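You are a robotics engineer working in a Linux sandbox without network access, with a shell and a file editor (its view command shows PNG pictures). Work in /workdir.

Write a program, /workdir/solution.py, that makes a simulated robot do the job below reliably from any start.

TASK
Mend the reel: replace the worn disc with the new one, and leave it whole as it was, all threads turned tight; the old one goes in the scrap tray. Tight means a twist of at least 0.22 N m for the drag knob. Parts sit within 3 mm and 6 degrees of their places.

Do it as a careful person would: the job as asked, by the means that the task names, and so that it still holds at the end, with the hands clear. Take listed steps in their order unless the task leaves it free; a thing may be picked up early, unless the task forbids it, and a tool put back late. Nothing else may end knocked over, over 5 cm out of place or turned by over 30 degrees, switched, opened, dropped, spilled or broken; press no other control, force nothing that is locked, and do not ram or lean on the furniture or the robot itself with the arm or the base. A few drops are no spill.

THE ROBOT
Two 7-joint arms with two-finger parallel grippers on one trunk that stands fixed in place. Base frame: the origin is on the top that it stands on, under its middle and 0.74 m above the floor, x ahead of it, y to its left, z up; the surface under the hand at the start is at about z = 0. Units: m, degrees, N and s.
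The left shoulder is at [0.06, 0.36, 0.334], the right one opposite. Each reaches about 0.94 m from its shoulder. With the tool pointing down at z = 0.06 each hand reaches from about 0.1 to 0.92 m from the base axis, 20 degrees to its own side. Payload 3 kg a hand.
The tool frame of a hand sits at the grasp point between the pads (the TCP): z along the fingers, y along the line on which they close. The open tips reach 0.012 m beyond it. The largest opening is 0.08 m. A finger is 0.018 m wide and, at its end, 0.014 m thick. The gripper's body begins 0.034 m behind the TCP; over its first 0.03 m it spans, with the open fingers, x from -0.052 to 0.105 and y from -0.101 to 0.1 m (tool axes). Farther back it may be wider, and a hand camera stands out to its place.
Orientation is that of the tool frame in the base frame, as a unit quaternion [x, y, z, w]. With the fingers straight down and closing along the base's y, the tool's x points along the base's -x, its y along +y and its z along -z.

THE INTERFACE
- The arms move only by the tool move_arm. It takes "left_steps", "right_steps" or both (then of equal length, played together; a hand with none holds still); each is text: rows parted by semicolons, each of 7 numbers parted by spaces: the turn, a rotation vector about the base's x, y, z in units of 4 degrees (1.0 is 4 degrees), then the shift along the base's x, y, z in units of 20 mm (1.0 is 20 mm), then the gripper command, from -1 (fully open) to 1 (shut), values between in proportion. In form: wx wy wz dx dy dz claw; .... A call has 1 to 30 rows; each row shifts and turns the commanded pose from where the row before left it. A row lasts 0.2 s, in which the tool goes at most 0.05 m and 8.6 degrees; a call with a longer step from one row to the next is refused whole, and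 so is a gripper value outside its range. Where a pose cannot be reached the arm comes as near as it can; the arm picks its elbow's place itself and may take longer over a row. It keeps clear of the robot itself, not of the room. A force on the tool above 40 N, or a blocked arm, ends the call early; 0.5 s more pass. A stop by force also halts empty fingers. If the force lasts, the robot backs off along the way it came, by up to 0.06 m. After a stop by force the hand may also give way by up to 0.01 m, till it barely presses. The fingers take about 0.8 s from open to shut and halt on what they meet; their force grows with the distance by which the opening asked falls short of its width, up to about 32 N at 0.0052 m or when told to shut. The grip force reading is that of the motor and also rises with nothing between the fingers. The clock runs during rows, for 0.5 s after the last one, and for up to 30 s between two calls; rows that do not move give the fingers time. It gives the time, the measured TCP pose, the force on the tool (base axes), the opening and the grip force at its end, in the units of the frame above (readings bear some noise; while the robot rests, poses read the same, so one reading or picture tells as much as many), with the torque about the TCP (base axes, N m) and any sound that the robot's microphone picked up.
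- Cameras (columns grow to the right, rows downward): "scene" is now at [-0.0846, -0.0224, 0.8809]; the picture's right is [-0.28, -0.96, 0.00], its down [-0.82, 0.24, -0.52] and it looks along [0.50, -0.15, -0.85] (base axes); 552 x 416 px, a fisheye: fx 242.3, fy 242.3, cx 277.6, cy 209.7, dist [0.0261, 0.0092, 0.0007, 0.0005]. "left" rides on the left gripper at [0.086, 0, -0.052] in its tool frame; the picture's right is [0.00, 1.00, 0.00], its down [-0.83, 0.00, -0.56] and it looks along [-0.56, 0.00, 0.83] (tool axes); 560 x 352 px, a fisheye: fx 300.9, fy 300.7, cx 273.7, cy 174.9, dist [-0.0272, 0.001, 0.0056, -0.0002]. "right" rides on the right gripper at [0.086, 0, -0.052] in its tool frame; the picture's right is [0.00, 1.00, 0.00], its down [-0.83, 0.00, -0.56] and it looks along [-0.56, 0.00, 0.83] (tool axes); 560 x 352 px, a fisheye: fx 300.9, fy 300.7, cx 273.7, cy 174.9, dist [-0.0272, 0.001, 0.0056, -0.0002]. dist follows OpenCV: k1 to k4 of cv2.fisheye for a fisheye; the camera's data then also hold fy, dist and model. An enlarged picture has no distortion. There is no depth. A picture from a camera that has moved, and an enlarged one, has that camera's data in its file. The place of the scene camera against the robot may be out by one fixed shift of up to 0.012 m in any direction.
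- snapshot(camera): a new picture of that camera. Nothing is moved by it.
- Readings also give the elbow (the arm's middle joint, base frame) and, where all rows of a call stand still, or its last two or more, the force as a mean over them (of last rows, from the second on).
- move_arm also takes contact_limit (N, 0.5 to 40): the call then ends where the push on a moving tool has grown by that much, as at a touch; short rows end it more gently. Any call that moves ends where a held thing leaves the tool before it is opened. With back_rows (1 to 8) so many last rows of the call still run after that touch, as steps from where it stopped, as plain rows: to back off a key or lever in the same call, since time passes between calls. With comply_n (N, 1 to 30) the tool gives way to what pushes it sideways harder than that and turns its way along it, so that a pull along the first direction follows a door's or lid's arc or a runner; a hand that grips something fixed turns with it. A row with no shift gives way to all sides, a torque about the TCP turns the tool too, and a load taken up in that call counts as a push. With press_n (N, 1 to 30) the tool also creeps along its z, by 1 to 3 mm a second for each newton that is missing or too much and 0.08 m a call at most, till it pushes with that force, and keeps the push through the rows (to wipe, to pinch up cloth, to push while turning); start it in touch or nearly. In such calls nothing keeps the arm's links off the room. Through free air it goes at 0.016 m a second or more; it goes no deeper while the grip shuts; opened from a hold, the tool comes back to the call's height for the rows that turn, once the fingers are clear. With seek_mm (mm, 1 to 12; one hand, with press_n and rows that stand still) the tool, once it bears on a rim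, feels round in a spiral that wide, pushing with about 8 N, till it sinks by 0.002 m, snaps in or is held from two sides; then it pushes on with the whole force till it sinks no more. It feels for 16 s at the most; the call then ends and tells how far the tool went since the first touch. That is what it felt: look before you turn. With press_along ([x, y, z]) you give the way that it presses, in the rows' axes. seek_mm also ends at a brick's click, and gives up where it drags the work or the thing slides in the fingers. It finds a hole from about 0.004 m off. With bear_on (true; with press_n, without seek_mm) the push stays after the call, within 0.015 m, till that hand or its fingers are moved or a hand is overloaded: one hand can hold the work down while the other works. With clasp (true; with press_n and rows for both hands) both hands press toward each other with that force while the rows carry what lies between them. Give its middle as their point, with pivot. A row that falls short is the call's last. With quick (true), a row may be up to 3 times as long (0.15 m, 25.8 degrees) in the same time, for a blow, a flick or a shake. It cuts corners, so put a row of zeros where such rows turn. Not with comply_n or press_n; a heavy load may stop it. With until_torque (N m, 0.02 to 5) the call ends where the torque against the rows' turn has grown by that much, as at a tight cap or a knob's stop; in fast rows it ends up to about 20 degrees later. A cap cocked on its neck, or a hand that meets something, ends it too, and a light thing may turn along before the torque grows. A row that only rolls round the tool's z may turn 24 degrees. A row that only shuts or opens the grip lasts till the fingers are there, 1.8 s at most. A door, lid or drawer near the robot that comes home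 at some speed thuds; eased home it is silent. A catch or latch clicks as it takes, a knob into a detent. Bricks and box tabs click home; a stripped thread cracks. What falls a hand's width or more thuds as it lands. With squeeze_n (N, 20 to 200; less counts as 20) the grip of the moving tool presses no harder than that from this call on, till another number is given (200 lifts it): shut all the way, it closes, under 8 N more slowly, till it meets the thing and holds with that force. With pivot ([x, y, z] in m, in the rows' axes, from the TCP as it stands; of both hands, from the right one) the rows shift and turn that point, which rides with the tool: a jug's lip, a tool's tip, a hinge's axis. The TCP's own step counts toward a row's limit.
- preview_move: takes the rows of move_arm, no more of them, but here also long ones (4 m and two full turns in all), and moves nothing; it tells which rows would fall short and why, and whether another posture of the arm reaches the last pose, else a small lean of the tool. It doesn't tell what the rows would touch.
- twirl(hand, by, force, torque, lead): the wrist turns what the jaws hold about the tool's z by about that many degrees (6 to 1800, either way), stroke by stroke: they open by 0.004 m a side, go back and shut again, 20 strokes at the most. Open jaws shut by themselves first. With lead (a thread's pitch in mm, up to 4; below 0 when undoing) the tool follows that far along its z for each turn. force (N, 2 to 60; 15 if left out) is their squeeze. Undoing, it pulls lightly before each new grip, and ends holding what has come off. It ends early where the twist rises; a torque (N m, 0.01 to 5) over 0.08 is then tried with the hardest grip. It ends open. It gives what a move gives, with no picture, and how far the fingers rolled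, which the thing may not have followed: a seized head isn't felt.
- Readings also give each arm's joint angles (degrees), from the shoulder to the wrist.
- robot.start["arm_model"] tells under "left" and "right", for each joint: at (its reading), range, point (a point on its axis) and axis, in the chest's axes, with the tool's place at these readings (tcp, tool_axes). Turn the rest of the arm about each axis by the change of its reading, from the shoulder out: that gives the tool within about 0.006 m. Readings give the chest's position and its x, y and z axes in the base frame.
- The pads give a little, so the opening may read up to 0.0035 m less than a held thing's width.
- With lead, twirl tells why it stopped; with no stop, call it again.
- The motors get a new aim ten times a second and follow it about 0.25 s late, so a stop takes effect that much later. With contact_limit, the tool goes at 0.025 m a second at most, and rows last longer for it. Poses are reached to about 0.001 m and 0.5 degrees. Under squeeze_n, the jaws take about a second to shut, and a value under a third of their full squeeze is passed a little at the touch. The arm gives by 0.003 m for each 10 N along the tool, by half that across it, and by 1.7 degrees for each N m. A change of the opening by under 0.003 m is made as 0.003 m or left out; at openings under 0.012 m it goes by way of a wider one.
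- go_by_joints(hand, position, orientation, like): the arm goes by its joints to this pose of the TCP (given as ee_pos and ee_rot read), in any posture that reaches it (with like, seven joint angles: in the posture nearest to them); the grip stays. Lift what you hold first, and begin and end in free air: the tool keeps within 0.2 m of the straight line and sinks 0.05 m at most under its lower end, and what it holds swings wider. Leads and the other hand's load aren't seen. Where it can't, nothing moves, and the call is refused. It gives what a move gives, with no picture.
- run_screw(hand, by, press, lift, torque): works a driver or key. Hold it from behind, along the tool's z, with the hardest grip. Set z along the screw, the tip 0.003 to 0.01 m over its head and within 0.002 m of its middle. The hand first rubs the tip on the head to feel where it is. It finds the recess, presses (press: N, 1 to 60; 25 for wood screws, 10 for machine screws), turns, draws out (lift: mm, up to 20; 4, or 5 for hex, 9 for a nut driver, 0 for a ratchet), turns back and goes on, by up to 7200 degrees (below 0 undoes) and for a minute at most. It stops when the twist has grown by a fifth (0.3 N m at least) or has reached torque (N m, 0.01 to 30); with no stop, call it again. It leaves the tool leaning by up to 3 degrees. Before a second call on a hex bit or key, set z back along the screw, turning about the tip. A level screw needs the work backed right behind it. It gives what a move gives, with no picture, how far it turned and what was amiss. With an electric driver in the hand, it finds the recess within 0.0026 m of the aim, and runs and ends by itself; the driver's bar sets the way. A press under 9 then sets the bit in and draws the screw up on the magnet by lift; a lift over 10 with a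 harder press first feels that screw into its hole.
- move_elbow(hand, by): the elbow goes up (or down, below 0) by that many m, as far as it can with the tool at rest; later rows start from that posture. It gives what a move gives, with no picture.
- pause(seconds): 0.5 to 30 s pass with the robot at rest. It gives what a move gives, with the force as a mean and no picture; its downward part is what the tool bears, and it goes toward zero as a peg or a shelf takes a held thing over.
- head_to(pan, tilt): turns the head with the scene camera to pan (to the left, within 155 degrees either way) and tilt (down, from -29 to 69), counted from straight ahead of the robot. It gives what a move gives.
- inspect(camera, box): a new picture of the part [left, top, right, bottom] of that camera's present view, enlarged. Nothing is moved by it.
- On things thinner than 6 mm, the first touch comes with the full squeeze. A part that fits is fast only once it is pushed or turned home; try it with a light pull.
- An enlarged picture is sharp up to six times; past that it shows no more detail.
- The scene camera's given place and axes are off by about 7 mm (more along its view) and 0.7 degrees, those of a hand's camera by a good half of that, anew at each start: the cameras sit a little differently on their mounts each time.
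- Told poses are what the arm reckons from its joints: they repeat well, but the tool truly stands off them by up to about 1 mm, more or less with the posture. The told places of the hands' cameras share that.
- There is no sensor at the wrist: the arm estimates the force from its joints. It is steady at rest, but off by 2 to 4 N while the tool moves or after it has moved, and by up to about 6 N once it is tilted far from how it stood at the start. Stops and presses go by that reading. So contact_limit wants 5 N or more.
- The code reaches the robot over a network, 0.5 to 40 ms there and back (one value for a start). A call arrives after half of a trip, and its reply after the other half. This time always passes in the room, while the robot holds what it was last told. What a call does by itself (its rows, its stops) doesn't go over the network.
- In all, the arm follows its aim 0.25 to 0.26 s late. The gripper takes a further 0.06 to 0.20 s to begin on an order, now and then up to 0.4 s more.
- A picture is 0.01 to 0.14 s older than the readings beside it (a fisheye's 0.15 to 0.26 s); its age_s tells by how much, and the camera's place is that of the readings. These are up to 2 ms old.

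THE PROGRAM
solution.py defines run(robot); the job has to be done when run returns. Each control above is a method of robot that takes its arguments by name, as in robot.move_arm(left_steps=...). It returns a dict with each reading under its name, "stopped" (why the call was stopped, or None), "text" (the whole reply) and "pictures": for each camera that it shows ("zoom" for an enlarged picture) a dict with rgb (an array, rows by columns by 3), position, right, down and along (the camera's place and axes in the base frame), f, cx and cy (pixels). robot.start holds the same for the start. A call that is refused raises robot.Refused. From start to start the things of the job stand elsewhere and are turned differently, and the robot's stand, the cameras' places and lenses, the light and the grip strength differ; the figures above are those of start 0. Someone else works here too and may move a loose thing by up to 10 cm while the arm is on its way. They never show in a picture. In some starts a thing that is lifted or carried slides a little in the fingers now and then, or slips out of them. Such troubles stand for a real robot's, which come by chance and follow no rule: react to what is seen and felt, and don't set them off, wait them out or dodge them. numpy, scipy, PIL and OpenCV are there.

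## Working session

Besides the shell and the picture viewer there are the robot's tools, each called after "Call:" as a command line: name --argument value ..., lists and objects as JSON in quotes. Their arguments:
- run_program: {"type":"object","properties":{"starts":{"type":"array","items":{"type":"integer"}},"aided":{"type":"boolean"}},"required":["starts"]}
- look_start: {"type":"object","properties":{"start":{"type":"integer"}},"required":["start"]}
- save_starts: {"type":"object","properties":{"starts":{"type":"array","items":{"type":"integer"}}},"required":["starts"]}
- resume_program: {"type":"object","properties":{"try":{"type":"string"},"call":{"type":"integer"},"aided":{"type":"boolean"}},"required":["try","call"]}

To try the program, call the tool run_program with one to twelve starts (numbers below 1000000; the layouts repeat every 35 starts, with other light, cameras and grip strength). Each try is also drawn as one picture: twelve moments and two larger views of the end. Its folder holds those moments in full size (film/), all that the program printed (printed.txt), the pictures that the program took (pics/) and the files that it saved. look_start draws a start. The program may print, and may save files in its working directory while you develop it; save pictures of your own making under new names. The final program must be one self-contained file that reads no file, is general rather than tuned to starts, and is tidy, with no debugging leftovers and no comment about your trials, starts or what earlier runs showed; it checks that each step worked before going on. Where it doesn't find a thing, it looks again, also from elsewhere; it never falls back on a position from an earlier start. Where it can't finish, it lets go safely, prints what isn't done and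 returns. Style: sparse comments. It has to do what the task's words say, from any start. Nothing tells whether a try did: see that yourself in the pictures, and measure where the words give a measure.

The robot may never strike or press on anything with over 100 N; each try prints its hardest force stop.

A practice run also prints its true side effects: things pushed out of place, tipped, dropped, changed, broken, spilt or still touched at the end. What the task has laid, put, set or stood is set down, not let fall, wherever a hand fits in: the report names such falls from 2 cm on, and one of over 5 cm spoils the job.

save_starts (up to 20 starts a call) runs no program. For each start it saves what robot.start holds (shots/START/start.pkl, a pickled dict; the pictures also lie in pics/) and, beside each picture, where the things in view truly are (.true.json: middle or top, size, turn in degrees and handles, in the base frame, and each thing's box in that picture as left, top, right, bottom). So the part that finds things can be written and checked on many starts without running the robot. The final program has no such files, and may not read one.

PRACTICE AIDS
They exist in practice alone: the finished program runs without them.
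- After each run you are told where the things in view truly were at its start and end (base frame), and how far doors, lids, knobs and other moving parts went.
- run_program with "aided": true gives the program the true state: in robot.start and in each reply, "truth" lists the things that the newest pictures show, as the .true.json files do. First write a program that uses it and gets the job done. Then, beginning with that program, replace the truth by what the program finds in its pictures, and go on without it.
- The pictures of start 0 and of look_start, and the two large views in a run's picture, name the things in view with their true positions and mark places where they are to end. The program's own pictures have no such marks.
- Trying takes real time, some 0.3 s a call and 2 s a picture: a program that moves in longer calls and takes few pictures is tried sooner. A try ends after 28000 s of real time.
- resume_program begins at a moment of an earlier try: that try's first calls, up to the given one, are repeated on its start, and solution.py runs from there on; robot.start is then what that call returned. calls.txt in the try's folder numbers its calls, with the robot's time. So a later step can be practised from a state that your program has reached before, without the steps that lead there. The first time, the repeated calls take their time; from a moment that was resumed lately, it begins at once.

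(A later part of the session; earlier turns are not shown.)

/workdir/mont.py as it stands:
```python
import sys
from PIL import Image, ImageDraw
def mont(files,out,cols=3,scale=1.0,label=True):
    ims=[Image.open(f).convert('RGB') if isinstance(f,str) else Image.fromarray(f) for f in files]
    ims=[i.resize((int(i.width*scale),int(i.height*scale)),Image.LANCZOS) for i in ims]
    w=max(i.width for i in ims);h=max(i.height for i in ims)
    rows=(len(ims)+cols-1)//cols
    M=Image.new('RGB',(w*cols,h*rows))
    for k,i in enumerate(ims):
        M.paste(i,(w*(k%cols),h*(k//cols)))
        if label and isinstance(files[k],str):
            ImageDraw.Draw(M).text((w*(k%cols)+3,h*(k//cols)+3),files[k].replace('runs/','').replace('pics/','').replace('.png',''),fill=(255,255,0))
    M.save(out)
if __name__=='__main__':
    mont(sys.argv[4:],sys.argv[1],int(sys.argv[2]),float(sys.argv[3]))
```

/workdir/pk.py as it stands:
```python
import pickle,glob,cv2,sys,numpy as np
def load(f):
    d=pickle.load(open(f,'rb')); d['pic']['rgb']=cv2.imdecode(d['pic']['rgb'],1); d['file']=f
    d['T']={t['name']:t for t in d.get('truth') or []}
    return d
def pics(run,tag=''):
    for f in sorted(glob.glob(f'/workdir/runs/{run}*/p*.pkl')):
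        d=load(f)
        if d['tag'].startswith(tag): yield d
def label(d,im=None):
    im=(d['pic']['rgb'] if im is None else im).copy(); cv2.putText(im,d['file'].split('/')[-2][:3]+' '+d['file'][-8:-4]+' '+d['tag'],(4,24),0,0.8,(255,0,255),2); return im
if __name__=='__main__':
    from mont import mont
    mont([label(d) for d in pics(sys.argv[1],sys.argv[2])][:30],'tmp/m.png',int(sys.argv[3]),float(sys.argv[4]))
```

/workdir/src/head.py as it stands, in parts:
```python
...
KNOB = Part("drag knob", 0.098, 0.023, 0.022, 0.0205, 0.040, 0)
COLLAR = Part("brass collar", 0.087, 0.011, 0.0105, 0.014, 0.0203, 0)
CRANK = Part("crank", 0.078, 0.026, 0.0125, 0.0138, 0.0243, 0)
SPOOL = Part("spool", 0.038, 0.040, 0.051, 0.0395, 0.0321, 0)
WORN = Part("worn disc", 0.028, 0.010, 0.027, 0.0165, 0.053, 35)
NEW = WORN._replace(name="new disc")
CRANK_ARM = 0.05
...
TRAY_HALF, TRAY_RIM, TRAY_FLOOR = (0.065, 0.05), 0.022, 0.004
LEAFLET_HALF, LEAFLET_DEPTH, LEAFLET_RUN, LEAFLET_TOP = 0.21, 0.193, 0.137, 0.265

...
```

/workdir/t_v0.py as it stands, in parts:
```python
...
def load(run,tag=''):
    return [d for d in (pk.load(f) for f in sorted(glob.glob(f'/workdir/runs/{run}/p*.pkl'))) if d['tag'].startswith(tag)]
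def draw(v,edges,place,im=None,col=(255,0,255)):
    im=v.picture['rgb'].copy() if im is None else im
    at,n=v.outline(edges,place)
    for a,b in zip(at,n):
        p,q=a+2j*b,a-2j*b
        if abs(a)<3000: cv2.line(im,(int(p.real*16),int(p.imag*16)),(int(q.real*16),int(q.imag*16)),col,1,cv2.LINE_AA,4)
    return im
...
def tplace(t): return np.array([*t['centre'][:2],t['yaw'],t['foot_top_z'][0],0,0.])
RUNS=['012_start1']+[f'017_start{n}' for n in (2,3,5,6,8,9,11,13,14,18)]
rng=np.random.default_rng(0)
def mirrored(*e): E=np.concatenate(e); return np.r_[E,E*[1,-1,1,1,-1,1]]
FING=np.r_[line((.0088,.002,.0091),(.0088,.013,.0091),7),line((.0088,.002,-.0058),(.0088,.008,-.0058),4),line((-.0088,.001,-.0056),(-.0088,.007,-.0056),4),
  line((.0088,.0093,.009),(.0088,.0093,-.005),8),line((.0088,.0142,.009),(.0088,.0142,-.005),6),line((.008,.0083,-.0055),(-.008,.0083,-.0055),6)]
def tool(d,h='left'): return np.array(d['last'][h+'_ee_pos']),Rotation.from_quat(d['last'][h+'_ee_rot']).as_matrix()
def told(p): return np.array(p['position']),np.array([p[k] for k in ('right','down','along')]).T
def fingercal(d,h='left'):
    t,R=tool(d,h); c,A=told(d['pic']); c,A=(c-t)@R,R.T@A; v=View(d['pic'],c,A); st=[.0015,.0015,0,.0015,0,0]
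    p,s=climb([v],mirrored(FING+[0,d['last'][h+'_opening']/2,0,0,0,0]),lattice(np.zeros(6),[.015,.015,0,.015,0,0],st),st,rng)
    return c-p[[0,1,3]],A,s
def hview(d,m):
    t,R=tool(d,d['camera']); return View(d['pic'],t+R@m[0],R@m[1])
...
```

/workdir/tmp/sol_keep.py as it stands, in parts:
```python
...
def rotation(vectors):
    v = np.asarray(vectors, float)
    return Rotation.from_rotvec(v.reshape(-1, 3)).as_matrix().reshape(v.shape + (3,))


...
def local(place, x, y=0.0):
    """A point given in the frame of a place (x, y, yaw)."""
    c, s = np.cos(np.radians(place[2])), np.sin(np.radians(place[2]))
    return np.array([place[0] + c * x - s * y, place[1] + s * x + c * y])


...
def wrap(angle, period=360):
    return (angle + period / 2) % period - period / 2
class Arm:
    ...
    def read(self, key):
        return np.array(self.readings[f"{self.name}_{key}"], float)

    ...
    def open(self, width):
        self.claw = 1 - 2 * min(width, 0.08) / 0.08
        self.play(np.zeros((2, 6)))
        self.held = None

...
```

```bash
cd /workdir && cat > src/see.py <<'E'
def ring(radius, z, count, x=0.0, y=0.0):
    """Edge samples (point and direction) of a level circle."""
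    c, s = np.cos(np.arange(count) * 2 * np.pi / count), np.sin(np.arange(count) * 2 * np.pi / count)
    return np.c_[x + radius * c, y + radius * s, z + 0 * c, -s, c, 0 * c]


def line(a, b, count):
    along = np.subtract(b, a)
    return np.c_[np.linspace(a, b, 2 * count + 1)[1::2], np.tile(along / np.linalg.norm(along), (count, 1))]


def repeated(count, *edges):
    turns = rotation(np.outer(np.arange(count), [0, 0, 2 * np.pi / count]))
    return (np.concatenate(edges).reshape(-1, 3) @ turns).reshape(-1, 6)


def mirrored(*edges):
    return np.concatenate([e * [1, side, 1, 1, side, 1] for e in edges for side in (1, -1)])


# period: the turn after which it looks the same; warmth: range of log(red / blue) over the patch
Shape = namedtuple("Shape", "edges period patch warmth")
WARM, GREY, BLUE = (0.27, 9), (-0.6, 0.3), (-9, -0.25)
DISC = np.r_[ring(0.0266, 0.01, 32), ring(0.0123, 0.01, 20), ring(0.0102, 0.01, 12), ring(0.0058, 0.009, 12)]
SHAPES = {
    KNOB: Shape(np.r_[ring(0.0106, 0.0225, 24), repeated(6, mirrored(line((0.0125, 0.0036, 0.02), (0.02, 0.0036, 0.02), 3)),
                                                         line((0.0207, -0.002, 0.0195), (0.0207, 0.002, 0.0195), 2))],
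                60, ring(0.008, 0.022, 6), GREY),
    COLLAR: Shape(np.r_[ring(0.01, 0.011, 24), ring(0.0059, 0.011, 16), ring(0.0105, 0.001, 12)],
                  0, np.r_[ring(0.008, 0.011, 3), ring(0.008, 0.003, 6), ring(0, 0.009, 1)], WARM),
    CRANK: Shape(np.r_[ring(0.0056, 0.009, 10), ring(0.0128, 0.009, 16),
                       repeated(2, mirrored(line((0.015, 0.0064, 0.0052), (0.04, 0.0064, 0.0052), 4)),
                                ring(0.0082, 0.023, 10, CRANK_ARM), ring(0.005, 0.0265, 6, CRANK_ARM))],
                 180, line((-0.04, 0, 0.006), (0.04, 0, 0.006), 8), GREY),
    SPOOL: Shape(np.r_[repeated(10, ring(0.006, 0.0267, 5, 0.034)), ring(0.0508, 0.026, 24), ring(0.0168, 0.0397, 16),
                       ring(0.006, 0.0397, 8)], 36, ring(0.013, 0.04, 6), GREY),
    WORN: Shape(DISC, 0, ring(0.019, 0.01, 6), GREY),
    NEW: Shape(DISC, 0, ring(0.019, 0.01, 6), WARM),
}
REEL = Shape(np.r_[repeated(2, line((0.075, -0.08, 0.019), (0.075, 0.08, 0.019), 10),
                            line((-0.07, 0.085, 0.019), (0.07, 0.085, 0.019), 10), mirrored(ring(0.0048, 0.021, 6, 0.0625, 0.0725))),
                   ring(0.0508, 0.064, 30)], 180, ring(0.045, 0.064, 6), GREY)
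TRAY = Shape(repeated(2, line((0.065, -0.042, 0.021), (0.065, 0.042, 0.021), 14), line((-0.057, 0.05, 0.021), (0.057, 0.05, 0.021), 18)),
             180, repeated(2, line((-0.06, 0.038, 0.015), (0.06, 0.038, 0.015), 4)), BLUE)
LEAFLET = Shape(np.r_[line((0, -0.21, 0.003), (0, 0.21, 0.003), 30), line((LEAFLET_RUN, -0.21, 0.265), (LEAFLET_RUN, 0.21, 0.265), 20),
                      mirrored(line((0, LEAFLET_HALF, 0), (LEAFLET_RUN, LEAFLET_HALF, LEAFLET_TOP), 20))],
                360, line((0.05, -0.2, 0.1), (0.05, 0.2, 0.1), 8), GREY)
FINGERTIP = np.r_[line((0.0088, 0.002, 0.0091), (0.0088, 0.013, 0.0091), 7), line((0.0088, 0.002, -0.0058), (0.0088, 0.008, -0.0058), 4),
                  line((-0.0088, 0.001, -0.0056), (-0.0088, 0.007, -0.0056), 4), line((0.008, 0.0083, -0.0055), (-0.008, 0.0083, -0.0055), 6),
                  line((0.0088, 0.0093, 0.009), (0.0088, 0.0093, -0.005), 8), line((0.0088, 0.0142, 0.009), (0.0088, 0.0142, -0.005), 6)]


class View:
    """An enlarged picture. Pixel positions and directions are complex numbers."""

    def __init__(self, picture, position, axes):
        self.picture, self.position, self.axes = picture, position, axes
        colour = np.log(cv2.GaussianBlur(np.float32(picture["rgb"]), (0, 0), 0.7) + 20)
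        across, down = (cv2.Sobel(colour, -1, *order, scale=1 / 8) for order in ((1, 0), (0, 1)))
        self.tensor = np.stack([across ** 2 - down ** 2, 2 * across * down, across ** 2 + down ** 2], 2).sum(3)
        self.warmth = colour[..., 0] - colour[..., 2]

    def pixel(self, place):
        """The size of a pixel at that place."""
        return np.linalg.norm(foot(place) - self.position) / self.picture["f"]

    def project(self, points, places):
        turn, shift = np.float32(self.axes.T @ frames(places)), np.float32((foot(places) - self.position) @ self.axes)
        x, y, z = np.moveaxis(np.tensordot(turn, np.float32(points).T, 1) + shift[..., None], -2, 0)
        scale = self.picture["f"] / np.maximum(z, 0.001)
        return (self.picture["cx"] + x * scale) + 1j * (self.picture["cy"] + y * scale)

    def has_colour(self, shape, places):
        warmth = np.concatenate([sample(self.warmth, self.project(shape.patch[:, :3], some), np.nan).mean(1)
                                 for some in batches(places)])
        return (warmth > shape.warmth[0]) & (warmth < shape.warmth[1])

    def likeness(self, edges, places, blur):
        """How well the edges, set at each of the places, run along edges of the picture: 1 at best, 0 by chance."""
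        blur = max(blur / self.pixel(places.mean(0)), 0.6)
        tensor = cv2.GaussianBlur(self.tensor, (0, 0), blur) * np.float32(1 + blur)
        found = tensor[..., :2] / (tensor[..., 2:] + 0.04 * np.sqrt(tensor[..., 2:]) + 1e-4)
        scores = []
        for some in batches(places):
            at, ahead = np.split(self.project(np.r_[edges[:, :3], edges[:, :3] + 0.001 * edges[:, 3:]], some), 2, 1)
            normal = 1j * (ahead - at) / (np.abs(ahead - at) + 1e-6)
            scores.append((sample(found, at).view(np.complex64)[..., 0] * normal.conj() ** 2).real.mean(1))
        return np.concatenate(scores)

    def match(self, edges, places, step):
        """The best match near the given places, which lie a step apart, and its likeness."""
        step, random = np.array(step, float), np.random.default_rng(0)
        places, seeds = places[np.argsort(-self.likeness(edges, places, step[0] / 2))[:3000]], []
        while len(seeds) < 32 and len(places):
            seeds.append(places[0])
            places = places[(np.abs(places - places[0]) > 1.5 * step + 1e-6).any(1)]
        seeds = np.array(seeds)
        for size in np.geomspace(0.6, min(0.3 * self.pixel(seeds[0]) / step[0], 0.2), 14):
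            trials = seeds[:, None] + size * step * np.r_[np.zeros((1, 6)), random.normal(size=(79, 6))]
            scores = self.likeness(edges, trials.reshape(-1, 6), 0.7 * size * step[0]).reshape(-1, 80)
            order = np.argsort(-scores.max(1))[:max(len(seeds) * 4 // 5, 4)]
            seeds = trials[order, scores.argmax(1)[order]]
        return seeds[0], scores.max()

    def seek(self, shape, near, reach, ground=None):
        """The best match of an upright shape within reach of a place."""
        size = np.linalg.norm(shape.edges[:, :2], axis=1).mean()
        step = np.array([1, 1, 0, 0, 0, 0]) * max(size / 10, 0.002) + [0, 0, 8 * (shape.period > 0), 0, 0, 0]
        places = lattice(near, [reach, reach, shape.period / 2, 0, 0, 0], step)
        if ground:
            places[:, 3] = ground(places)
        places = places[self.has_colour(shape, places)]
        return self.match(shape.edges, places, step) if len(places) else (near, 0)


def sample(image, at, outside=0):
    return cv2.remap(image, np.float32(at.real), np.float32(at.imag), cv2.INTER_LINEAR, borderValue=outside)


def batches(places):
    return np.array_split(places, len(places) // 4000 + 1)


def lattice(place, reach, step):
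    axes = [p + s * np.arange(-round(r / s), round(r / s) + 1) if r else [p] for p, r, s in zip(place, reach, step)]
    return np.stack(np.meshgrid(*axes), -1).reshape(-1, 6)


def foot(places):
    return places[..., [0, 1, 3]]


def frames(places):
    return rotation(np.radians(places[..., [4, 5, 5]]) * [1, 1, 0]) @ rotation(np.radians(places[..., 2:3]) * [0, 0, 1])
E
python3 - <<'E'
s=open('t_v0.py').read()
a=s.index('rng=np.random'); s=s[:a]
s=s.replace("at,n=v.outline(edges,place)","at=v.project(edges[:,:3],place); n=v.project(edges[:,:3]+.001*edges[:,3:],place)-at; n=1j*n/abs(n)")
s+='''rng=np.random.default_rng(0)
def tool(d,h='left'): return np.array(d['last'][h+'_ee_pos']),Rotation.from_quat(d['last'][h+'_ee_rot']).as_matrix()
def told(p): return np.array(p['position']),np.array([p[k] for k in ('right','down','along')]).T
def fingercal(d,h='left'):
    t,R=tool(d,h); c,A=told(d['pic']); c,A=(c-t)@R,R.T@A; v=View(d['pic'],c,A); st=[.0015,.0015,0,.0015,0,0]
    p,s=v.match(mirrored(FINGERTIP+[0,d['last'][h+'_opening']/2,0,0,0,0]),lattice(np.zeros(6),[.015,.015,0,.015,0,0],st),st)
    return c-p[[0,1,3]],A,s
def hview(d,m):
    t,R=tool(d,d['camera']); return View(d['pic'],t+R@m[0],R@m[1])
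NAMES={KNOB:'drag knob',COLLAR:'brass collar',CRANK:'reel crank',SPOOL:'line spool',WORN:'worn disc',NEW:'new disc'}
'''
open('t_v0.py','w').write(s)
E
cat > t_scene.py <<'E'
exec(open('t_v0.py').read())
ims=[]
for run in RUNS+['016_start0','016_start4','016_start7','016_start17']:
    d=[d for d in load(run,'overview')][-1]; v=View(d['pic'],*told(d['pic'])); T=d['T']; t0=time.time()
    c=np.array([.25,-.05,0,0,0,0]); tr=tplace(T['line spool'])*[1,1,1,0,0,0]+[0,0,90,0,0,0]
    r,s=v.seek(REEL,c,0.3); st=[.004,.004,1,.008,0,0]; r2,s2=v.match(REEL.edges,r[None],st)
    o=f"{run[9:]} reel {s:.2f} {s2:.2f} {(foot(r-tr)*1000).round()} {(foot(r2-tr)*1000).round()} {r2[2]-tr[2]:.1f}"
    v.position=v.position+foot(tr-r); im=draw(v,REEL.edges,tr)
    l=tplace(T['leaflet'])+[0,0,90,0,0,0]; l[:2]=local(l,-.0965)
    for n,sh,t in (('leaf',LEAFLET,l),('tray',TRAY,np.r_[T['scrap']['top'][:2],T['scrap']['yaw'],0,0,0]),('disc',SHAPES[NEW],tplace(T['new disc']) if 'new disc' in T else c)):
        p,s=v.seek(sh,tr,0.4); o+=f" | {n} {s:.2f} {((p-t)[:2]*1000).round()} {wrap(p[2]-t[2],sh.period or 1):.0f}"; draw(v,sh.edges,p,im)
    print(o,round(time.time()-t0)); ims.append(im)
mont(ims[:12],'tmp/m.png',4,0.8)
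E
python3 t_scene.py
```

```text
1 reel 0.56 0.67 [33.  1.  0.] [19.  7. 25.] 0.3 | leaf 0.58 [-16.   3.] 1 | tray 0.88 [-5.  4.] 0 | disc 0.74 [-1. -5.] 0 1
2 reel 0.70 0.71 [-7.  1.  0.] [-3.  0. -8.] -0.4 | leaf 0.54 [13.  2.] 2 | tray 0.89 [0. 1.] -1 | disc 0.71 [-2.  2.] 0 2
3 reel 0.66 0.67 [-3. -0.  0.] [-2. -1. -5.] -0.1 | leaf 0.67 [  1. -36.] 179 | tray 0.85 [-4. -2.] 0 | disc 0.72 [ 1. -0.] 0 1
5 reel 0.70 0.70 [-4.  4.  0.] [-4.  4.  0.] 0.6 | leaf 0.59 [7. 8.] 1 | tray 0.81 [-3. -3.] 1 | disc 0.72 [1. 1.] 0 1
6 reel 0.71 0.71 [1. 1. 0.] [ 3.  1. -2.] -0.0 | leaf 0.66 [10. -3.] 0 | tray 0.87 [-3.  0.] -0 | disc 0.76 [-1. -0.] 0 1
8 reel 0.69 0.71 [7. 5. 0.] [12.  4. -9.] -0.1 | leaf 0.64 [7. 4.] 1 | tray 0.77 [1. 0.] 0 | disc 0.74 [-0.  2.] 0 1
9 reel 0.73 0.73 [-14.   6.   0.] [-14.   6.   1.] 0.0 | leaf 0.62 [ 4. -0.] 0 | tray 0.90 [-1. -1.] 0 | disc 0.47 [173. -32.] 0 1
11 reel 0.65 0.66 [-11.  -4.   0.] [-8. -4. -6.] -0.4 | leaf 0.59 [13.  0.] 2 | tray 0.78 [-2. -1.] -1 | disc 0.70 [0. 1.] 0 1
13 reel 0.58 0.61 [ -4. -15.   0.] [-12. -11.  15.] 0.2 | leaf 0.57 [ 5. -4.] -0 | tray 0.86 [-2.  4.] -1 | disc 0.72 [-1. -3.] 0 1
14 reel 0.69 0.72 [ 9. 15.  0.] [ 15.  14. -12.] -0.2 | leaf 0.65 [6. 3.] 0 | tray 0.85 [-0. -2.] -1 | disc 0.74 [-0.  3.] 0 1
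18 reel 0.57 0.67 [19. -2.  0.] [ 9.  2. 21.] 0.3 | leaf 0.51 [-104.  -14.] -175 | tray 0.88 [-3.  2.] 0 | disc 0.74 [-6. -1.] 0 2
0 reel 0.68 0.75 [-2. 12.  0.] [  6.   8. -22.] -0.3 | leaf 0.60 [ 5. -6.] 2 | tray 0.85 [ 2. -5.] -0 | disc 0.75 [2. 1.] 0 1
4 reel 0.70 0.70 [5. 5. 0.] [ 7.  5. -5.] -0.6 | leaf 0.75 [ -14. -105.] 179 | tray 0.87 [2. 2.] -1 | disc 0.72 [-1. -2.] 0 1
7 reel 0.69 0.69 [-9. -2.  0.] [-7. -2. -4.] 0.0 | leaf 0.73 [-18.  98.] -178 | tray 0.89 [-2. -1.] 0 | disc 0.76 [ 0. -1.] 0 1
17 reel 0.70 0.73 [  7. -12.   0.] [ 13. -13. -14.] 0.0 | leaf 0.65 [5. 2.] 2 | tray 0.83 [ 2. -5.] 0 | disc 0.74 [-1. -0.] 0 1
```

```bash
cd /workdir && cat > t_leaf.py <<'E'
exec(open('t_v0.py').read())
acc=0; n=0; ims=[]
for run in RUNS+['016_start0','016_start4','016_start7','016_start17']:
    d=[d for d in load(run,'overview')][-1]; v=View(d['pic'],*told(d['pic'])); T=d['T']
    tr=tplace(T['line spool'])*[1,1,1,0,0,0]+[0,0,90,0,0,0]
    r,s=v.seek(REEL,tr,0.05); r,s2=v.match(REEL.edges,r[None],[.004,.004,1,.008,0,0]); v.position=v.position+foot(tr-r)
    l=tplace(T['leaflet'])+[0,0,90,0,0,0]; l[:2]=local(l,-.0965)
    Y,S_=np.meshgrid(np.arange(.26,-.26,-.001),np.arange(1.15,-.15,-1/300))
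    im=sample(v.picture['rgb'],v.project(np.c_[S_.ravel()*.137,Y.ravel(),S_.ravel()*.265],l).reshape(Y.shape)); acc=acc+im.astype(float); n+=1; ims.append(im)
ims=[np.uint8(acc/n)]+ims[:5]
for im in ims: cv2.rectangle(im,(50,45),(470,345),(255,0,0),1)
mont(ims,'tmp/m.png',3,1)
E
python3 t_leaf.py
```

```text
(no output)
```

View /workdir/tmp/m.png

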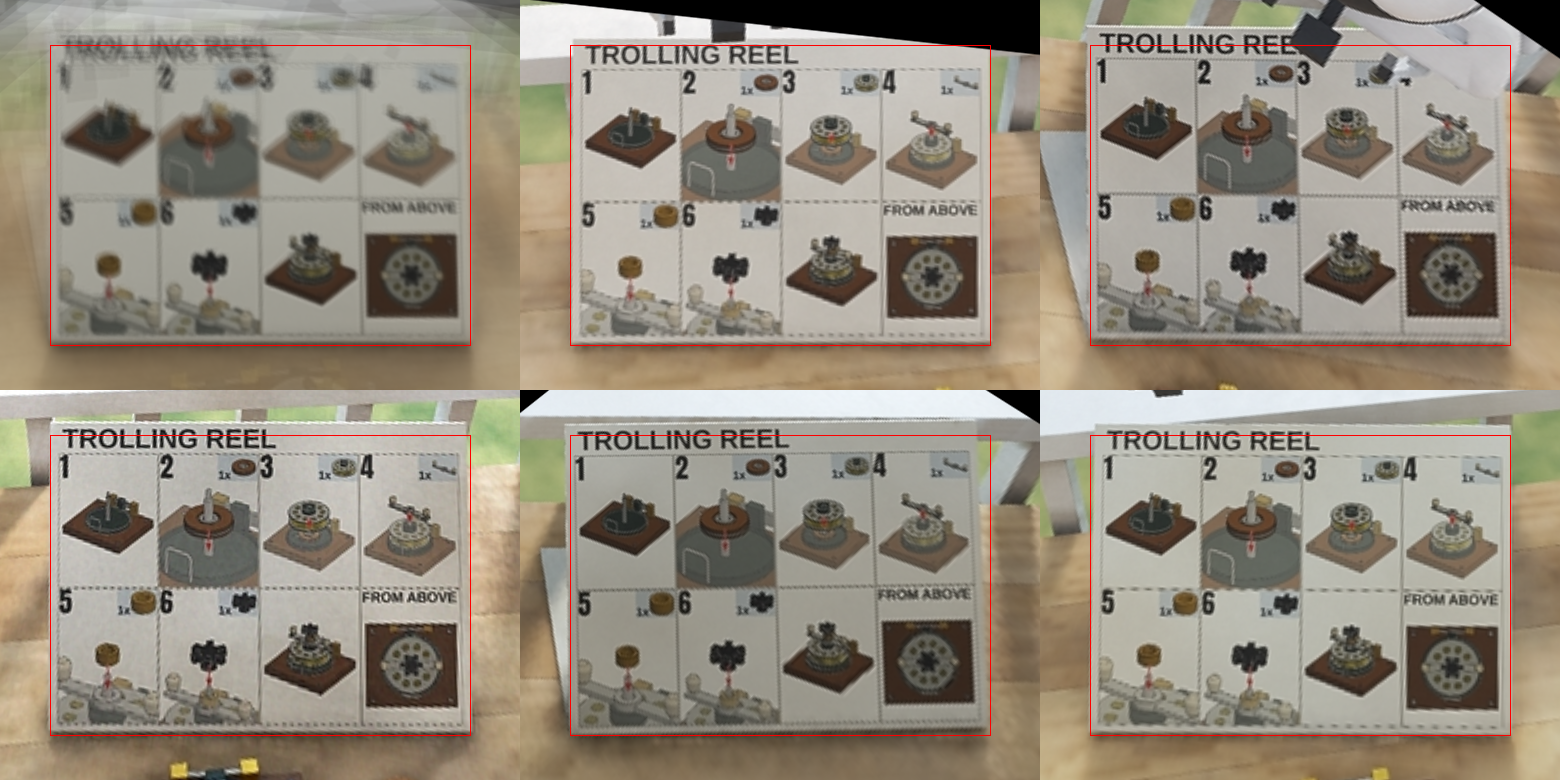

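```bash
cd /workdir && cat > t_leaf.py <<'E'
exec(open('t_v0.py').read())
D=[]
for run in RUNS+['016_start0','016_start4','016_start7','016_start17']:
    d=[d for d in load(run,'overview')][-1]; v=View(d['pic'],*told(d['pic'])); T=d['T']
    tr=tplace(T['line spool'])*[1,1,1,0,0,0]+[0,0,90,0,0,0]
    r,s=v.seek(REEL,tr,0.05); r,s2=v.match(REEL.edges,r[None],[.004,.004,1,.008,0,0]); v.position=v.position+foot(tr-r)
    l=tplace(T['leaflet'])+[0,0,90,0,0,0]; l[:2]=local(l,-.0965); D.append((v,l))
print(T['leaflet'])
for run in (.137,.145,.153,.16,.168):
  for top in (.255,.26,.265):
    E=np.r_[line((0,-.21,.003),(0,.21,.003),30),line((run,-.21,top),(run,.21,top),20),mirrored(line((0,.21,0),(run,.21,top),20))]
    R=[(v.match(E,l[None],[.01,.01,3,0,0,0]),l) for v,l in D]
    e=np.array([[*local([0,0,-l[2]],*(p-l)[:2])*1000,(p-l)[2]] for (p,s),l in R])
    print(run,top,np.mean([s for (p,s),l in R]).round(3),e.mean(0).round(1),e.std(0).round(1))
E
python3 t_leaf.py
```

```text
{'name': 'leaflet', 'centre': [0.407, 0.137, 0.133], 'size': [0.42, 0.193, 0.265], 'yaw': -34.0, 'tilt': 0, 'foot_top_z': [0.0, 0.265]}
0.137 0.255 0.599 [-5.  -0.4  0.6] [7.  3.7 1.2]
0.137 0.26 0.575 [ 7.5 -2.5  0.9] [12.3  5.1  1.2]
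0.137 0.265 0.609 [ 9.2 -4.4  0.9] [3.9 2.9 0.8]
0.145 0.255 0.583 [ 9.5 -5.1  0.4] [5.3 3.3 0.9]
0.145 0.26 0.649 [ 5.8 -3.   0.2] [2.7 3.3 0.7]
0.145 0.265 0.71 [ 3.9 -0.6  0. ] [1.5 2.2 0.6]
0.153 0.255 0.683 [ 4.2 -3.1 -0.1] [2.  3.5 0.6]
0.153 0.26 0.733 [ 3.3 -1.3 -0.1] [1.5 2.9 0.4]
0.153 0.265 0.746 [ 1.7 -0.5  0. ] [2.  2.5 0.5]
0.16 0.255 0.734 [ 2.7 -3.3 -0.2] [1.4 3.2 0.5]
0.16 0.26 0.729 [ 0.9 -1.9 -0.1] [1.9 3.1 0.4]
0.16 0.265 0.692 [-2.7 -0.3 -0.4] [4.4 3.5 0.7]
0.168 0.255 0.685 [-1.  -1.5 -0.5] [3.6 3.7 0.7]
0.168 0.26 0.655 [-3.6 -0.3 -0.6] [4.5 3.7 1.1]
0.168 0.265 0.631 [-6.6 -0.2 -0.2] [6.2 3.1 1.1]
```

```bash
cd /workdir && sed -i 's/0.21, 0.193, 0.137, 0.265/0.21, 0.193, 0.154, 0.265/' src/head.py && sed -i 's/                360, line((0.05, -0.2/                90, line((0.05, -0.2/' src/see.py && cat > t_fp.py <<'E'
exec(open('t_v0.py').read())
import collections
good=collections.defaultdict(list); bad=collections.defaultdict(list); t0=time.time(); n=0
for run in RUNS[int(sys.argv[1])::2]:
    D=load(run); m=fingercal([d for d in D if d['tag'].startswith('stack')][0])
    for d in D:
        if not d['tag'].startswith(('table','reel')): continue
        v=hview(d,m) if d['camera']=='left' else View(d['pic'],*told(d['pic']))
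        c=v.position-v.axes[:,2]*v.position[2]/v.axes[2,2]; near=np.r_[c[:2],0,0,0,0]
        for part,sh in SHAPES.items():
            p,s=v.seek(sh,near,0.12); t=d['T'].get(NAMES[part]); n+=1
            e=abs(v.project(np.array([[0,0,.01]]),p)-v.project(np.array([[0,0,.01]]),tplace(t)))[0] if t else 999
            (good if e<(15 if d['camera']=='left' else 50) else bad)[part.name].append((round(float(s),2),run[9:]+'/'+d['file'][-8:-4]))
print((time.time()-t0)/n)
for k in good: print(k,'good',len(good[k]),sorted(good[k])[:4],'bad',sorted(bad[k])[-3:])
E
export OMP_NUM_THREADS=1; python3 t_fp.py 0 > tmp/a.txt & python3 t_fp.py 1 > tmp/b.txt; wait; cat tmp/a.txt tmp/b.txt
```

```text
0.17556118511018298
spool good 14 [(0.24, '1/0007'), (0.26, '18/0007'), (0.36, '13/0007'), (0.38, '3/0007')] bad [(0.15, '6/0112'), (0.21, '18/0075'), (0.86, '9/0169')]
drag knob good 11 [(0.25, '13/0007'), (0.26, '1/0109'), (0.47, '3/0007'), (0.53, '6/0007')] bad [(0.3, '18/0007'), (0.32, '13/0157'), (0.33, '9/0151')]
brass collar good 8 [(0.45, '6/0112'), (0.61, '9/0111'), (0.67, '3/0141'), (0.69, '3/0098')] bad [(0.73, '1/0148'), (0.74, '13/0157'), (0.83, '6/0007')]
crank good 10 [(0.33, '13/0007'), (0.33, '6/0007'), (0.35, '3/0007'), (0.37, '9/0007')] bad [(0.3, '13/0132'), (0.3, '18/0007'), (0.31, '3/0167')]
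new disc good 6 [(0.68, '3/0167'), (0.74, '9/0151'), (0.75, '1/0148'), (0.76, '13/0157')] bad [(0.32, '1/0109'), (0.32, '9/0094'), (0.36, '3/0141')]
0.16721481482187908
drag knob good 14 [(0.24, '14/0007'), (0.5, '5/0007'), (0.5, '5/0218'), (0.51, '11/0007')] bad [(0.28, '5/0160'), (0.3, '11/0113'), (0.31, '14/0153')]
crank good 11 [(0.38, '5/0007'), (0.4, '8/0007'), (0.41, '14/0007'), (0.41, '2/0007')] bad [(0.29, '14/0171'), (0.29, '5/0082'), (0.3, '5/0237')]
spool good 9 [(0.44, '11/0007'), (0.44, '5/0007'), (0.49, '8/0007'), (0.51, '14/0007')] bad [(0.16, '11/0093'), (0.21, '14/0079'), (0.22, '14/0232')]
brass collar good 8 [(0.63, '11/0093'), (0.65, '14/0097'), (0.65, '14/0213'), (0.7, '5/0099')] bad [(0.71, '8/0093'), (0.76, '11/0007'), (0.79, '5/0007')]
new disc good 8 [(0.39, '2/0095'), (0.58, '5/0099'), (0.59, '8/0093'), (0.62, '11/0113')] bad [(0.3, '8/0007'), (0.31, '11/0093'), (0.33, '2/0112')]
```

```bash
cd /workdir && for n in 000_scene 003_zoom 006_zoom; do cat runs/002_start0/pics/$n.json | tr -d ' \n'; echo; done; grep -h "pause" runs/01[0-5]*/log.txt | head -5 | cut -c1-200; python3 - <<'E'
exec(open('t_v0.py').read())
import collections
acc=collections.defaultdict(list)
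TAG={p.name:p for p in NAMES}
for run in RUNS:
    D=load(run); m=fingercal([d for d in D if d['tag'].startswith('stack')][0])
    for d in D:
        k,_,n=d['tag'].partition(' ')
        if k=='calib': k,n='stack','drag knob'
        if n in TAG and NAMES[TAG[n]] in d['T'] and d['camera']=='left' and k in('table','stack','gripped','carried'):
            sh=SHAPES[TAG[n]]; T=tplace(d['T'][NAMES[TAG[n]]]); v=hview(d,m); t,R=tool(d); w=np.degrees(np.arctan2(R[1,0],R[0,0]))
            p,s=v.seek(sh,T,0.006)
            st=np.array([.002,.002,4*(sh.period>0),.002,8,8]); q,s2=v.match(sh.edges,lattice(p,st*[1,1,0,2,1,1],st),st)
            acc[n,'hand' if k in('gripped','carried') else k].append([*local([0,0,-w],*(p-T)[:2])*1000,(q[3]-T[3])*1000,np.hypot(*q[4:]),s2-s,s])
for k in sorted(acc): a=np.array(acc[k]); print(*k,len(a),np.median(a,0)[:4].round(1),a.std(0)[:4].round(1),'gain',a[:,4].max().round(2),'min',a[:,5].min().round(2))
E
```

```text
{"position":[-0.0846,-0.0224,0.8809],"right":[-0.2846,-0.9587,0.0],"down":[-0.8188,0.2431,-0.5201],"along":[0.4986,-0.148,-0.8541],"f":242.3,"cx":277.6,"cy":209.7,"fy":242.3,"dist":[0.0261,0.0092,0.0007,0.0005],"model":"fisheye","age_s":0.16}
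{"position":[-0.0846,-0.0224,0.8809],"right":[-0.285,-0.9585,0.0],"down":[-0.8187,0.2434,-0.5201],"along":[0.4986,-0.1482,-0.8541],"f":1804.8,"cx":571.1,"cy":604.8,"age_s":0.17}
{"position":[-0.0846,-0.0224,0.8809],"right":[-0.285,-0.9585,0.0],"down":[-0.8187,0.2434,-0.5201],"along":[0.4986,-0.1482,-0.8541],"f":1880.2,"cx":137.1,"cy":293.6,"age_s":0.179}
brass collar hand 24 [-0.1  0.   0.   1.7] [0.6 0.5 1.  1.2] gain 0.1 min 0.49
brass collar stack 13 [-0.1  0.1  1.5  4.1] [0.6 0.4 0.9 1.1] gain 0.1 min 0.51
brass collar table 11 [ 0.2 -0.1 -0.4  5.6] [0.6 0.5 1.2 1.1] gain 0.05 min 0.64
crank hand 22 [-0.3 -0.1  0.1  0.5] [0.7 0.6 0.6 0.6] gain 0.04 min 0.3
crank stack 11 [ 0.  -0.   0.2  0.4] [0.4 0.5 0.7 0.5] gain 0.01 min 0.57
crank table 11 [ 0.1 -0.1 -0.1  0.6] [0.4 0.5 1.1 0.7] gain 0.04 min 0.63
drag knob hand 15 [-1.6  0.  -0.4  2.9] [ 0.8  0.3  3.  11.1] gain 0.34 min 0.42
drag knob stack 33 [-0.4  0.1 -0.7  1.3] [0.4 0.4 1.6 0.8] gain 0.04 min 0.53
drag knob table 13 [-0.7  0.1  0.2  1.3] [0.6 0.4 1.4 0.9] gain 0.03 min 0.63
new disc hand 12 [-0.3 -0.1 -0.3  1.9] [0.4 0.4 0.7 0.6] gain 0.06 min 0.69
new disc stack 5 [0.5 0.3 2.2 4.1] [0.3 0.2 1.5 4.3] gain 0.03 min 0.66
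new disc table 6 [ 0.4 -0.2 -0.8  3.5] [0.4 0.4 1.4 1.2] gain 0.02 min 0.67
spool hand 25 [-0.4 -0.   0.5  0.3] [0.8 0.4 0.4 0.2] gain 0.09 min 0.36
spool stack 11 [ 0.2 -0.   0.3  0.4] [0.5 0.4 0.3 0.3] gain 0.01 min 0.81
spool table 13 [0.3 0.1 0.  0.1] [3.8 0.7 1.4 5.8] gain 0.04 min 0.13
worn disc hand 12 [-0.4 -0.  -0.6  2.7] [0.5 0.4 0.3 1.5] gain 0.03 min 0.58
worn disc stack 6 [ 0.   0.2 -0.3 13.4] [0.5 0.2 2.2 3.6] gain 0.05 min 0.61
```

```bash
cd /workdir && ls && cat build.sh && cat src/head.py && cat src/kin.py
```

```text
aided.py
build.sh
dev.py
fake.py
ft.sh
layouts.json
mont.py
pics
pk.py
probe.py
runs
shots
sl.py
solution.py
src
start0
sv.py
t_acc.py
t_bench.py
t_cal.py
t_col.py
t_dbg.py
t_fing.py
t_fing2.py
t_fp.py
t_kin.py
t_leaf.py
t_rz.py
t_scene.py
t_self.py
t_shape.py
t_tray.py
t_v0.py
tmp
vlib.py
xlib.py
#!/bin/sh
cd /workdir && cat src/head.py src/kin.py src/arm.py src/plan.py dev.py aided.py > solution.py && python3 -c "import solution"
"""Replace the worn drag disc of the reel: strip the spindle, swap the discs, build the reel up again.

A pose is (x, y, z, yaw, lean) and a place on the bench is (x, y, yaw), in metres and degrees.
"""
from collections import namedtuple

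import cv2
import numpy as np
from scipy import ndimage
from scipy.optimize import least_squares, minimize
from scipy.spatial.transform import Rotation

# seat: height of its foot on the reel; grip: TCP above its foot; width: opening that holds it
Part = namedtuple("Part", "name seat height radius grip width lean")
KNOB = Part("drag knob", 0.098, 0.023, 0.022, 0.0205, 0.040, 0)
COLLAR = Part("brass collar", 0.087, 0.011, 0.0105, 0.014, 0.0203, 0)
CRANK = Part("crank", 0.078, 0.026, 0.0125, 0.0138, 0.0243, 0)
SPOOL = Part("spool", 0.038, 0.040, 0.051, 0.0395, 0.0321, 0)
WORN = Part("worn disc", 0.028, 0.010, 0.027, 0.0165, 0.053, 35)
NEW = WORN._replace(name="new disc")
CRANK_ARM = 0.05
SPINDLE_TIP = 0.107
PITCH = 0.001
TRAY_HALF, TRAY_RIM, TRAY_FLOOR = (0.065, 0.05), 0.022, 0.004
LEAFLET_HALF, LEAFLET_DEPTH, LEAFLET_RUN, LEAFLET_TOP = 0.21, 0.193, 0.154, 0.265

FOREARM = [(0.35, 0, 0.065), (0.28, 0, 0.065), (0.22, 0.01, 0.065), (0.15, 0.06, 0.05), (0.08, 0.08, 0.05),
           (0, 0.075, 0.06), (0, 0, 0.062)]
HAND = ([(0, 0, z, 0.05) for z in (-0.225, -0.18, -0.14)]
        + [(0, y, -0.13, 0.032) for y in (-0.06, 0.06)]
        + [(0, y, -0.082, 0.031) for y in np.linspace(-0.074, 0.074, 5)]
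        + [(0, y, -0.053, 0.021) for y in np.linspace(-0.083, 0.083, 9)]
        + [(0.088, y, -0.06, 0.02) for y in (-0.008, 0.008)] + [(0.055, 0, -0.078, 0.012)]
        + [(-0.04, y, z, 0.016) for y in (-0.007, 0.007) for z in (-0.056, -0.07)])
FINGER = [(0, 0.017, -0.026, 0.012), (0, 0.011, -0.011, 0.011), (0, 0.006, 0.003, 0.0105)]
UPPER_ARM, WRIST, LINKS = 6, 13, 16
EASY_POSTURE = np.radians([50, 25, 0, 105, 0, 50, -45])
SHOULDER = {"left": (0.06, 0.36), "right": (0.06, -0.36)}
REST = {"left": (0.34, 0.52, 0.44), "right": (0.28, -0.58, 0.44)}


class Trouble(Exception):
    pass


class Dropped(Trouble):
    pass


class OutOfReach(Trouble):
    pass
def rotation(vectors):
    v = np.asarray(vectors, float)
    return Rotation.from_rotvec(v.reshape(-1, 3)).as_matrix().reshape(v.shape + (3,))


def attitude(yaw, lean):
    """Tool axes. Yaw is the heading of the tool's x; lean raises the camera's side."""
    yaw, lean = np.radians(yaw), np.radians(lean)
    c, s, cl, sl = np.cos(yaw), np.sin(yaw), np.cos(lean), np.sin(lean)
    x = np.stack([c * cl, s * cl, sl + 0 * c], -1)
    z = np.stack([c * sl, s * sl, -cl + 0 * c], -1)
    return np.stack([x, np.cross(z, x), z], -1)


class Chain:
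    """Kinematics of one arm, for many postures at once."""

    def __init__(self, model, chest):
        self.at = np.radians(model["at"])
        self.low, self.high = np.radians(model["range"]).T
        self.point = np.array(model["point"]) + chest
        self.axis = np.array(model["axis"])
        self.tcp = np.array(model["tcp"]) + chest
        self.tool = np.array(model["tool_axes"]).T

    def forward(self, q):
        turns = rotation((q - self.at)[..., None] * self.axis)
        frame, point = np.eye(3), np.broadcast_to(self.point[0], q.shape[:-1] + (3,))
        points, axes = [], []
        for i, link in enumerate(np.diff([*self.point, self.tcp], axis=0)):
            frame = frame @ turns[..., i, :, :]
            points.append(point)
            axes.append(frame @ self.axis[i])
            point = point + frame @ link
        return np.stack(points, -2), np.stack(axes, -2), point, frame @ self.tool

    def follow(self, q, paths, swivel=None):
        """Postures along paths of poses, and by how much each pose is missed.

        Without a swivel (the slope of the elbow's axis) the joints move as little as they can, as under rows.
        """
        q = np.broadcast_to(q, (len(paths), 7))
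        weight = 0.3 * (swivel is not None)
        low = np.where((np.arange(7) == 5) & (weight > 0), 0.1, self.low)
        postures, misses = [], []
        for poses in paths.transpose(1, 0, 2):
            aim = attitude(poses[:, 3], poses[:, 4])
            for _ in range(4):
                points, axes, tcp, tool = self.forward(q)
                twist = np.cross(tool, aim, axis=1).sum(2) / 2
                slope = np.cross(axes, axes[:, 3:4])[..., 2:] * (np.arange(7) < 3)[:, None]
                error = np.c_[poses[:, :3] - tcp, 0.3 * twist, weight * ((swivel if weight else 0) - axes[:, 3, 2])]
                jac = np.concatenate([np.cross(axes, tcp[:, None] - points), 0.3 * axes, weight * slope], 2)
                for _ in range(2):
                    gram = jac.transpose(0, 2, 1) @ jac + 1e-4 * np.eye(7)
                    step = (jac @ np.linalg.solve(gram, error[..., None]))[..., 0]
                    jac[((q <= low) & (step < 0)) | ((q >= self.high) & (step > 0))] = 0
                q = np.clip(q + np.clip(step, -0.5, 0.5), low, self.high)
            postures.append(q)
            misses.append(np.linalg.norm(error[:, :6], axis=1))
        return np.stack(postures, 1), np.stack(misses, 1)

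    def balls(self, q, hand):
        """Spheres (x, y, z, radius) that cover the arm: the links from the shoulder out, then the hand."""
        points, axes, tcp, tool = self.forward(q)
        p, a = np.moveaxis(points, -2, 0), np.moveaxis(axes, -2, 0)
        fore, side = a[4] * self.axis[0, 2], a[5] * self.axis[0, 2]
        links = [(p[1] + s * a[1], 0.065) for s in (-0.065, 0, 0.065)]
        links += [(p[1] + s * (p[2] - p[1]), 0.065) for s in (0.3, 0.55, 0.8)]
        links += [(p[3] + s * a[3], 0.07) for s in (-0.05, 0.05)]
        links += [(p[4] - s * fore + t * side, r) for s, t, r in FOREARM]
        links += [((p[4] + tcp - 0.207 * tool[..., 2]) / 2, 0.06)]
        links = np.stack([np.concatenate([c, np.full_like(c[..., :1], r)], -1) for c, r in links], -2)
        return np.concatenate([links, carried(hand, tcp, tool)], -2).astype(np.float32)


def hand_balls(opening):
    return np.array(HAND + [(x, s * (opening / 2 + y), z, r) for x, y, z, r in FINGER for s in (-1, 1)])


def carried(balls, tcp, tool):
    centres = tcp[..., None, :] + balls[:, :3] @ np.swapaxes(tool, -1, -2)
    return np.concatenate([centres, np.broadcast_to(balls[:, 3:], centres[..., :1].shape)], -1).astype(np.float32)


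def block(x, y, top, half=(0, 0), yaw=0, radius=0):
    """An obstacle that stands on the bench: a rectangle with rounded corners."""
    return [x, y, top, *half, np.radians(yaw), radius]


def flat_gap(points, obstacle):
    x, y, _, half_x, half_y, yaw, radius = np.float32(obstacle)
    dx, dy = points[..., 0] - x, points[..., 1] - y
    u = np.maximum(np.abs(dx * np.cos(yaw) + dy * np.sin(yaw)) - half_x, 0)
    v = np.maximum(np.abs(dy * np.cos(yaw) - dx * np.sin(yaw)) - half_y, 0)
    return np.sqrt(u * u + v * v) - radius


def gap_to_blocks(balls, blocks):
    square = np.ones_like(balls[..., 0])
    for b in blocks:
        square = np.minimum(square, np.maximum(flat_gap(balls, b), 0) ** 2 + np.maximum(balls[..., 2] - b[2], 0) ** 2)
    return (np.sqrt(square) - balls[..., 3]).min(-1)


def gap_between(balls, others):
    a, b = balls[..., :3], np.swapaxes(others[..., :3], -1, -2)
    square = (a * a).sum(-1, keepdims=True) + (b * b).sum(-2, keepdims=True) - 2 * a @ b
    return (np.sqrt(np.abs(square)) - balls[..., 3:] - others[..., None, :, 3]).min((-1, -2))


def legs(path, count):
    """The paths with each leg cut into count steps."""
    steps = np.linspace(path[..., :-1, :], path[..., 1:, :], count + 1, axis=-2)[..., 1:, :]
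    return np.concatenate([path[..., :1, :], steps.reshape(path.shape[:-2] + (-1, 5))], -2)


def local(place, x, y=0.0):
    """A point given in the frame of a place (x, y, yaw)."""
    c, s = np.cos(np.radians(place[2])), np.sin(np.radians(place[2]))
    return np.array([place[0] + c * x - s * y, place[1] + s * x + c * y])


def raised(pose, height):
    return np.asarray(pose, float) + [0, 0, height, 0, 0]


def wrap(angle, period=360):
    return (angle + period / 2) % period - period / 2
```

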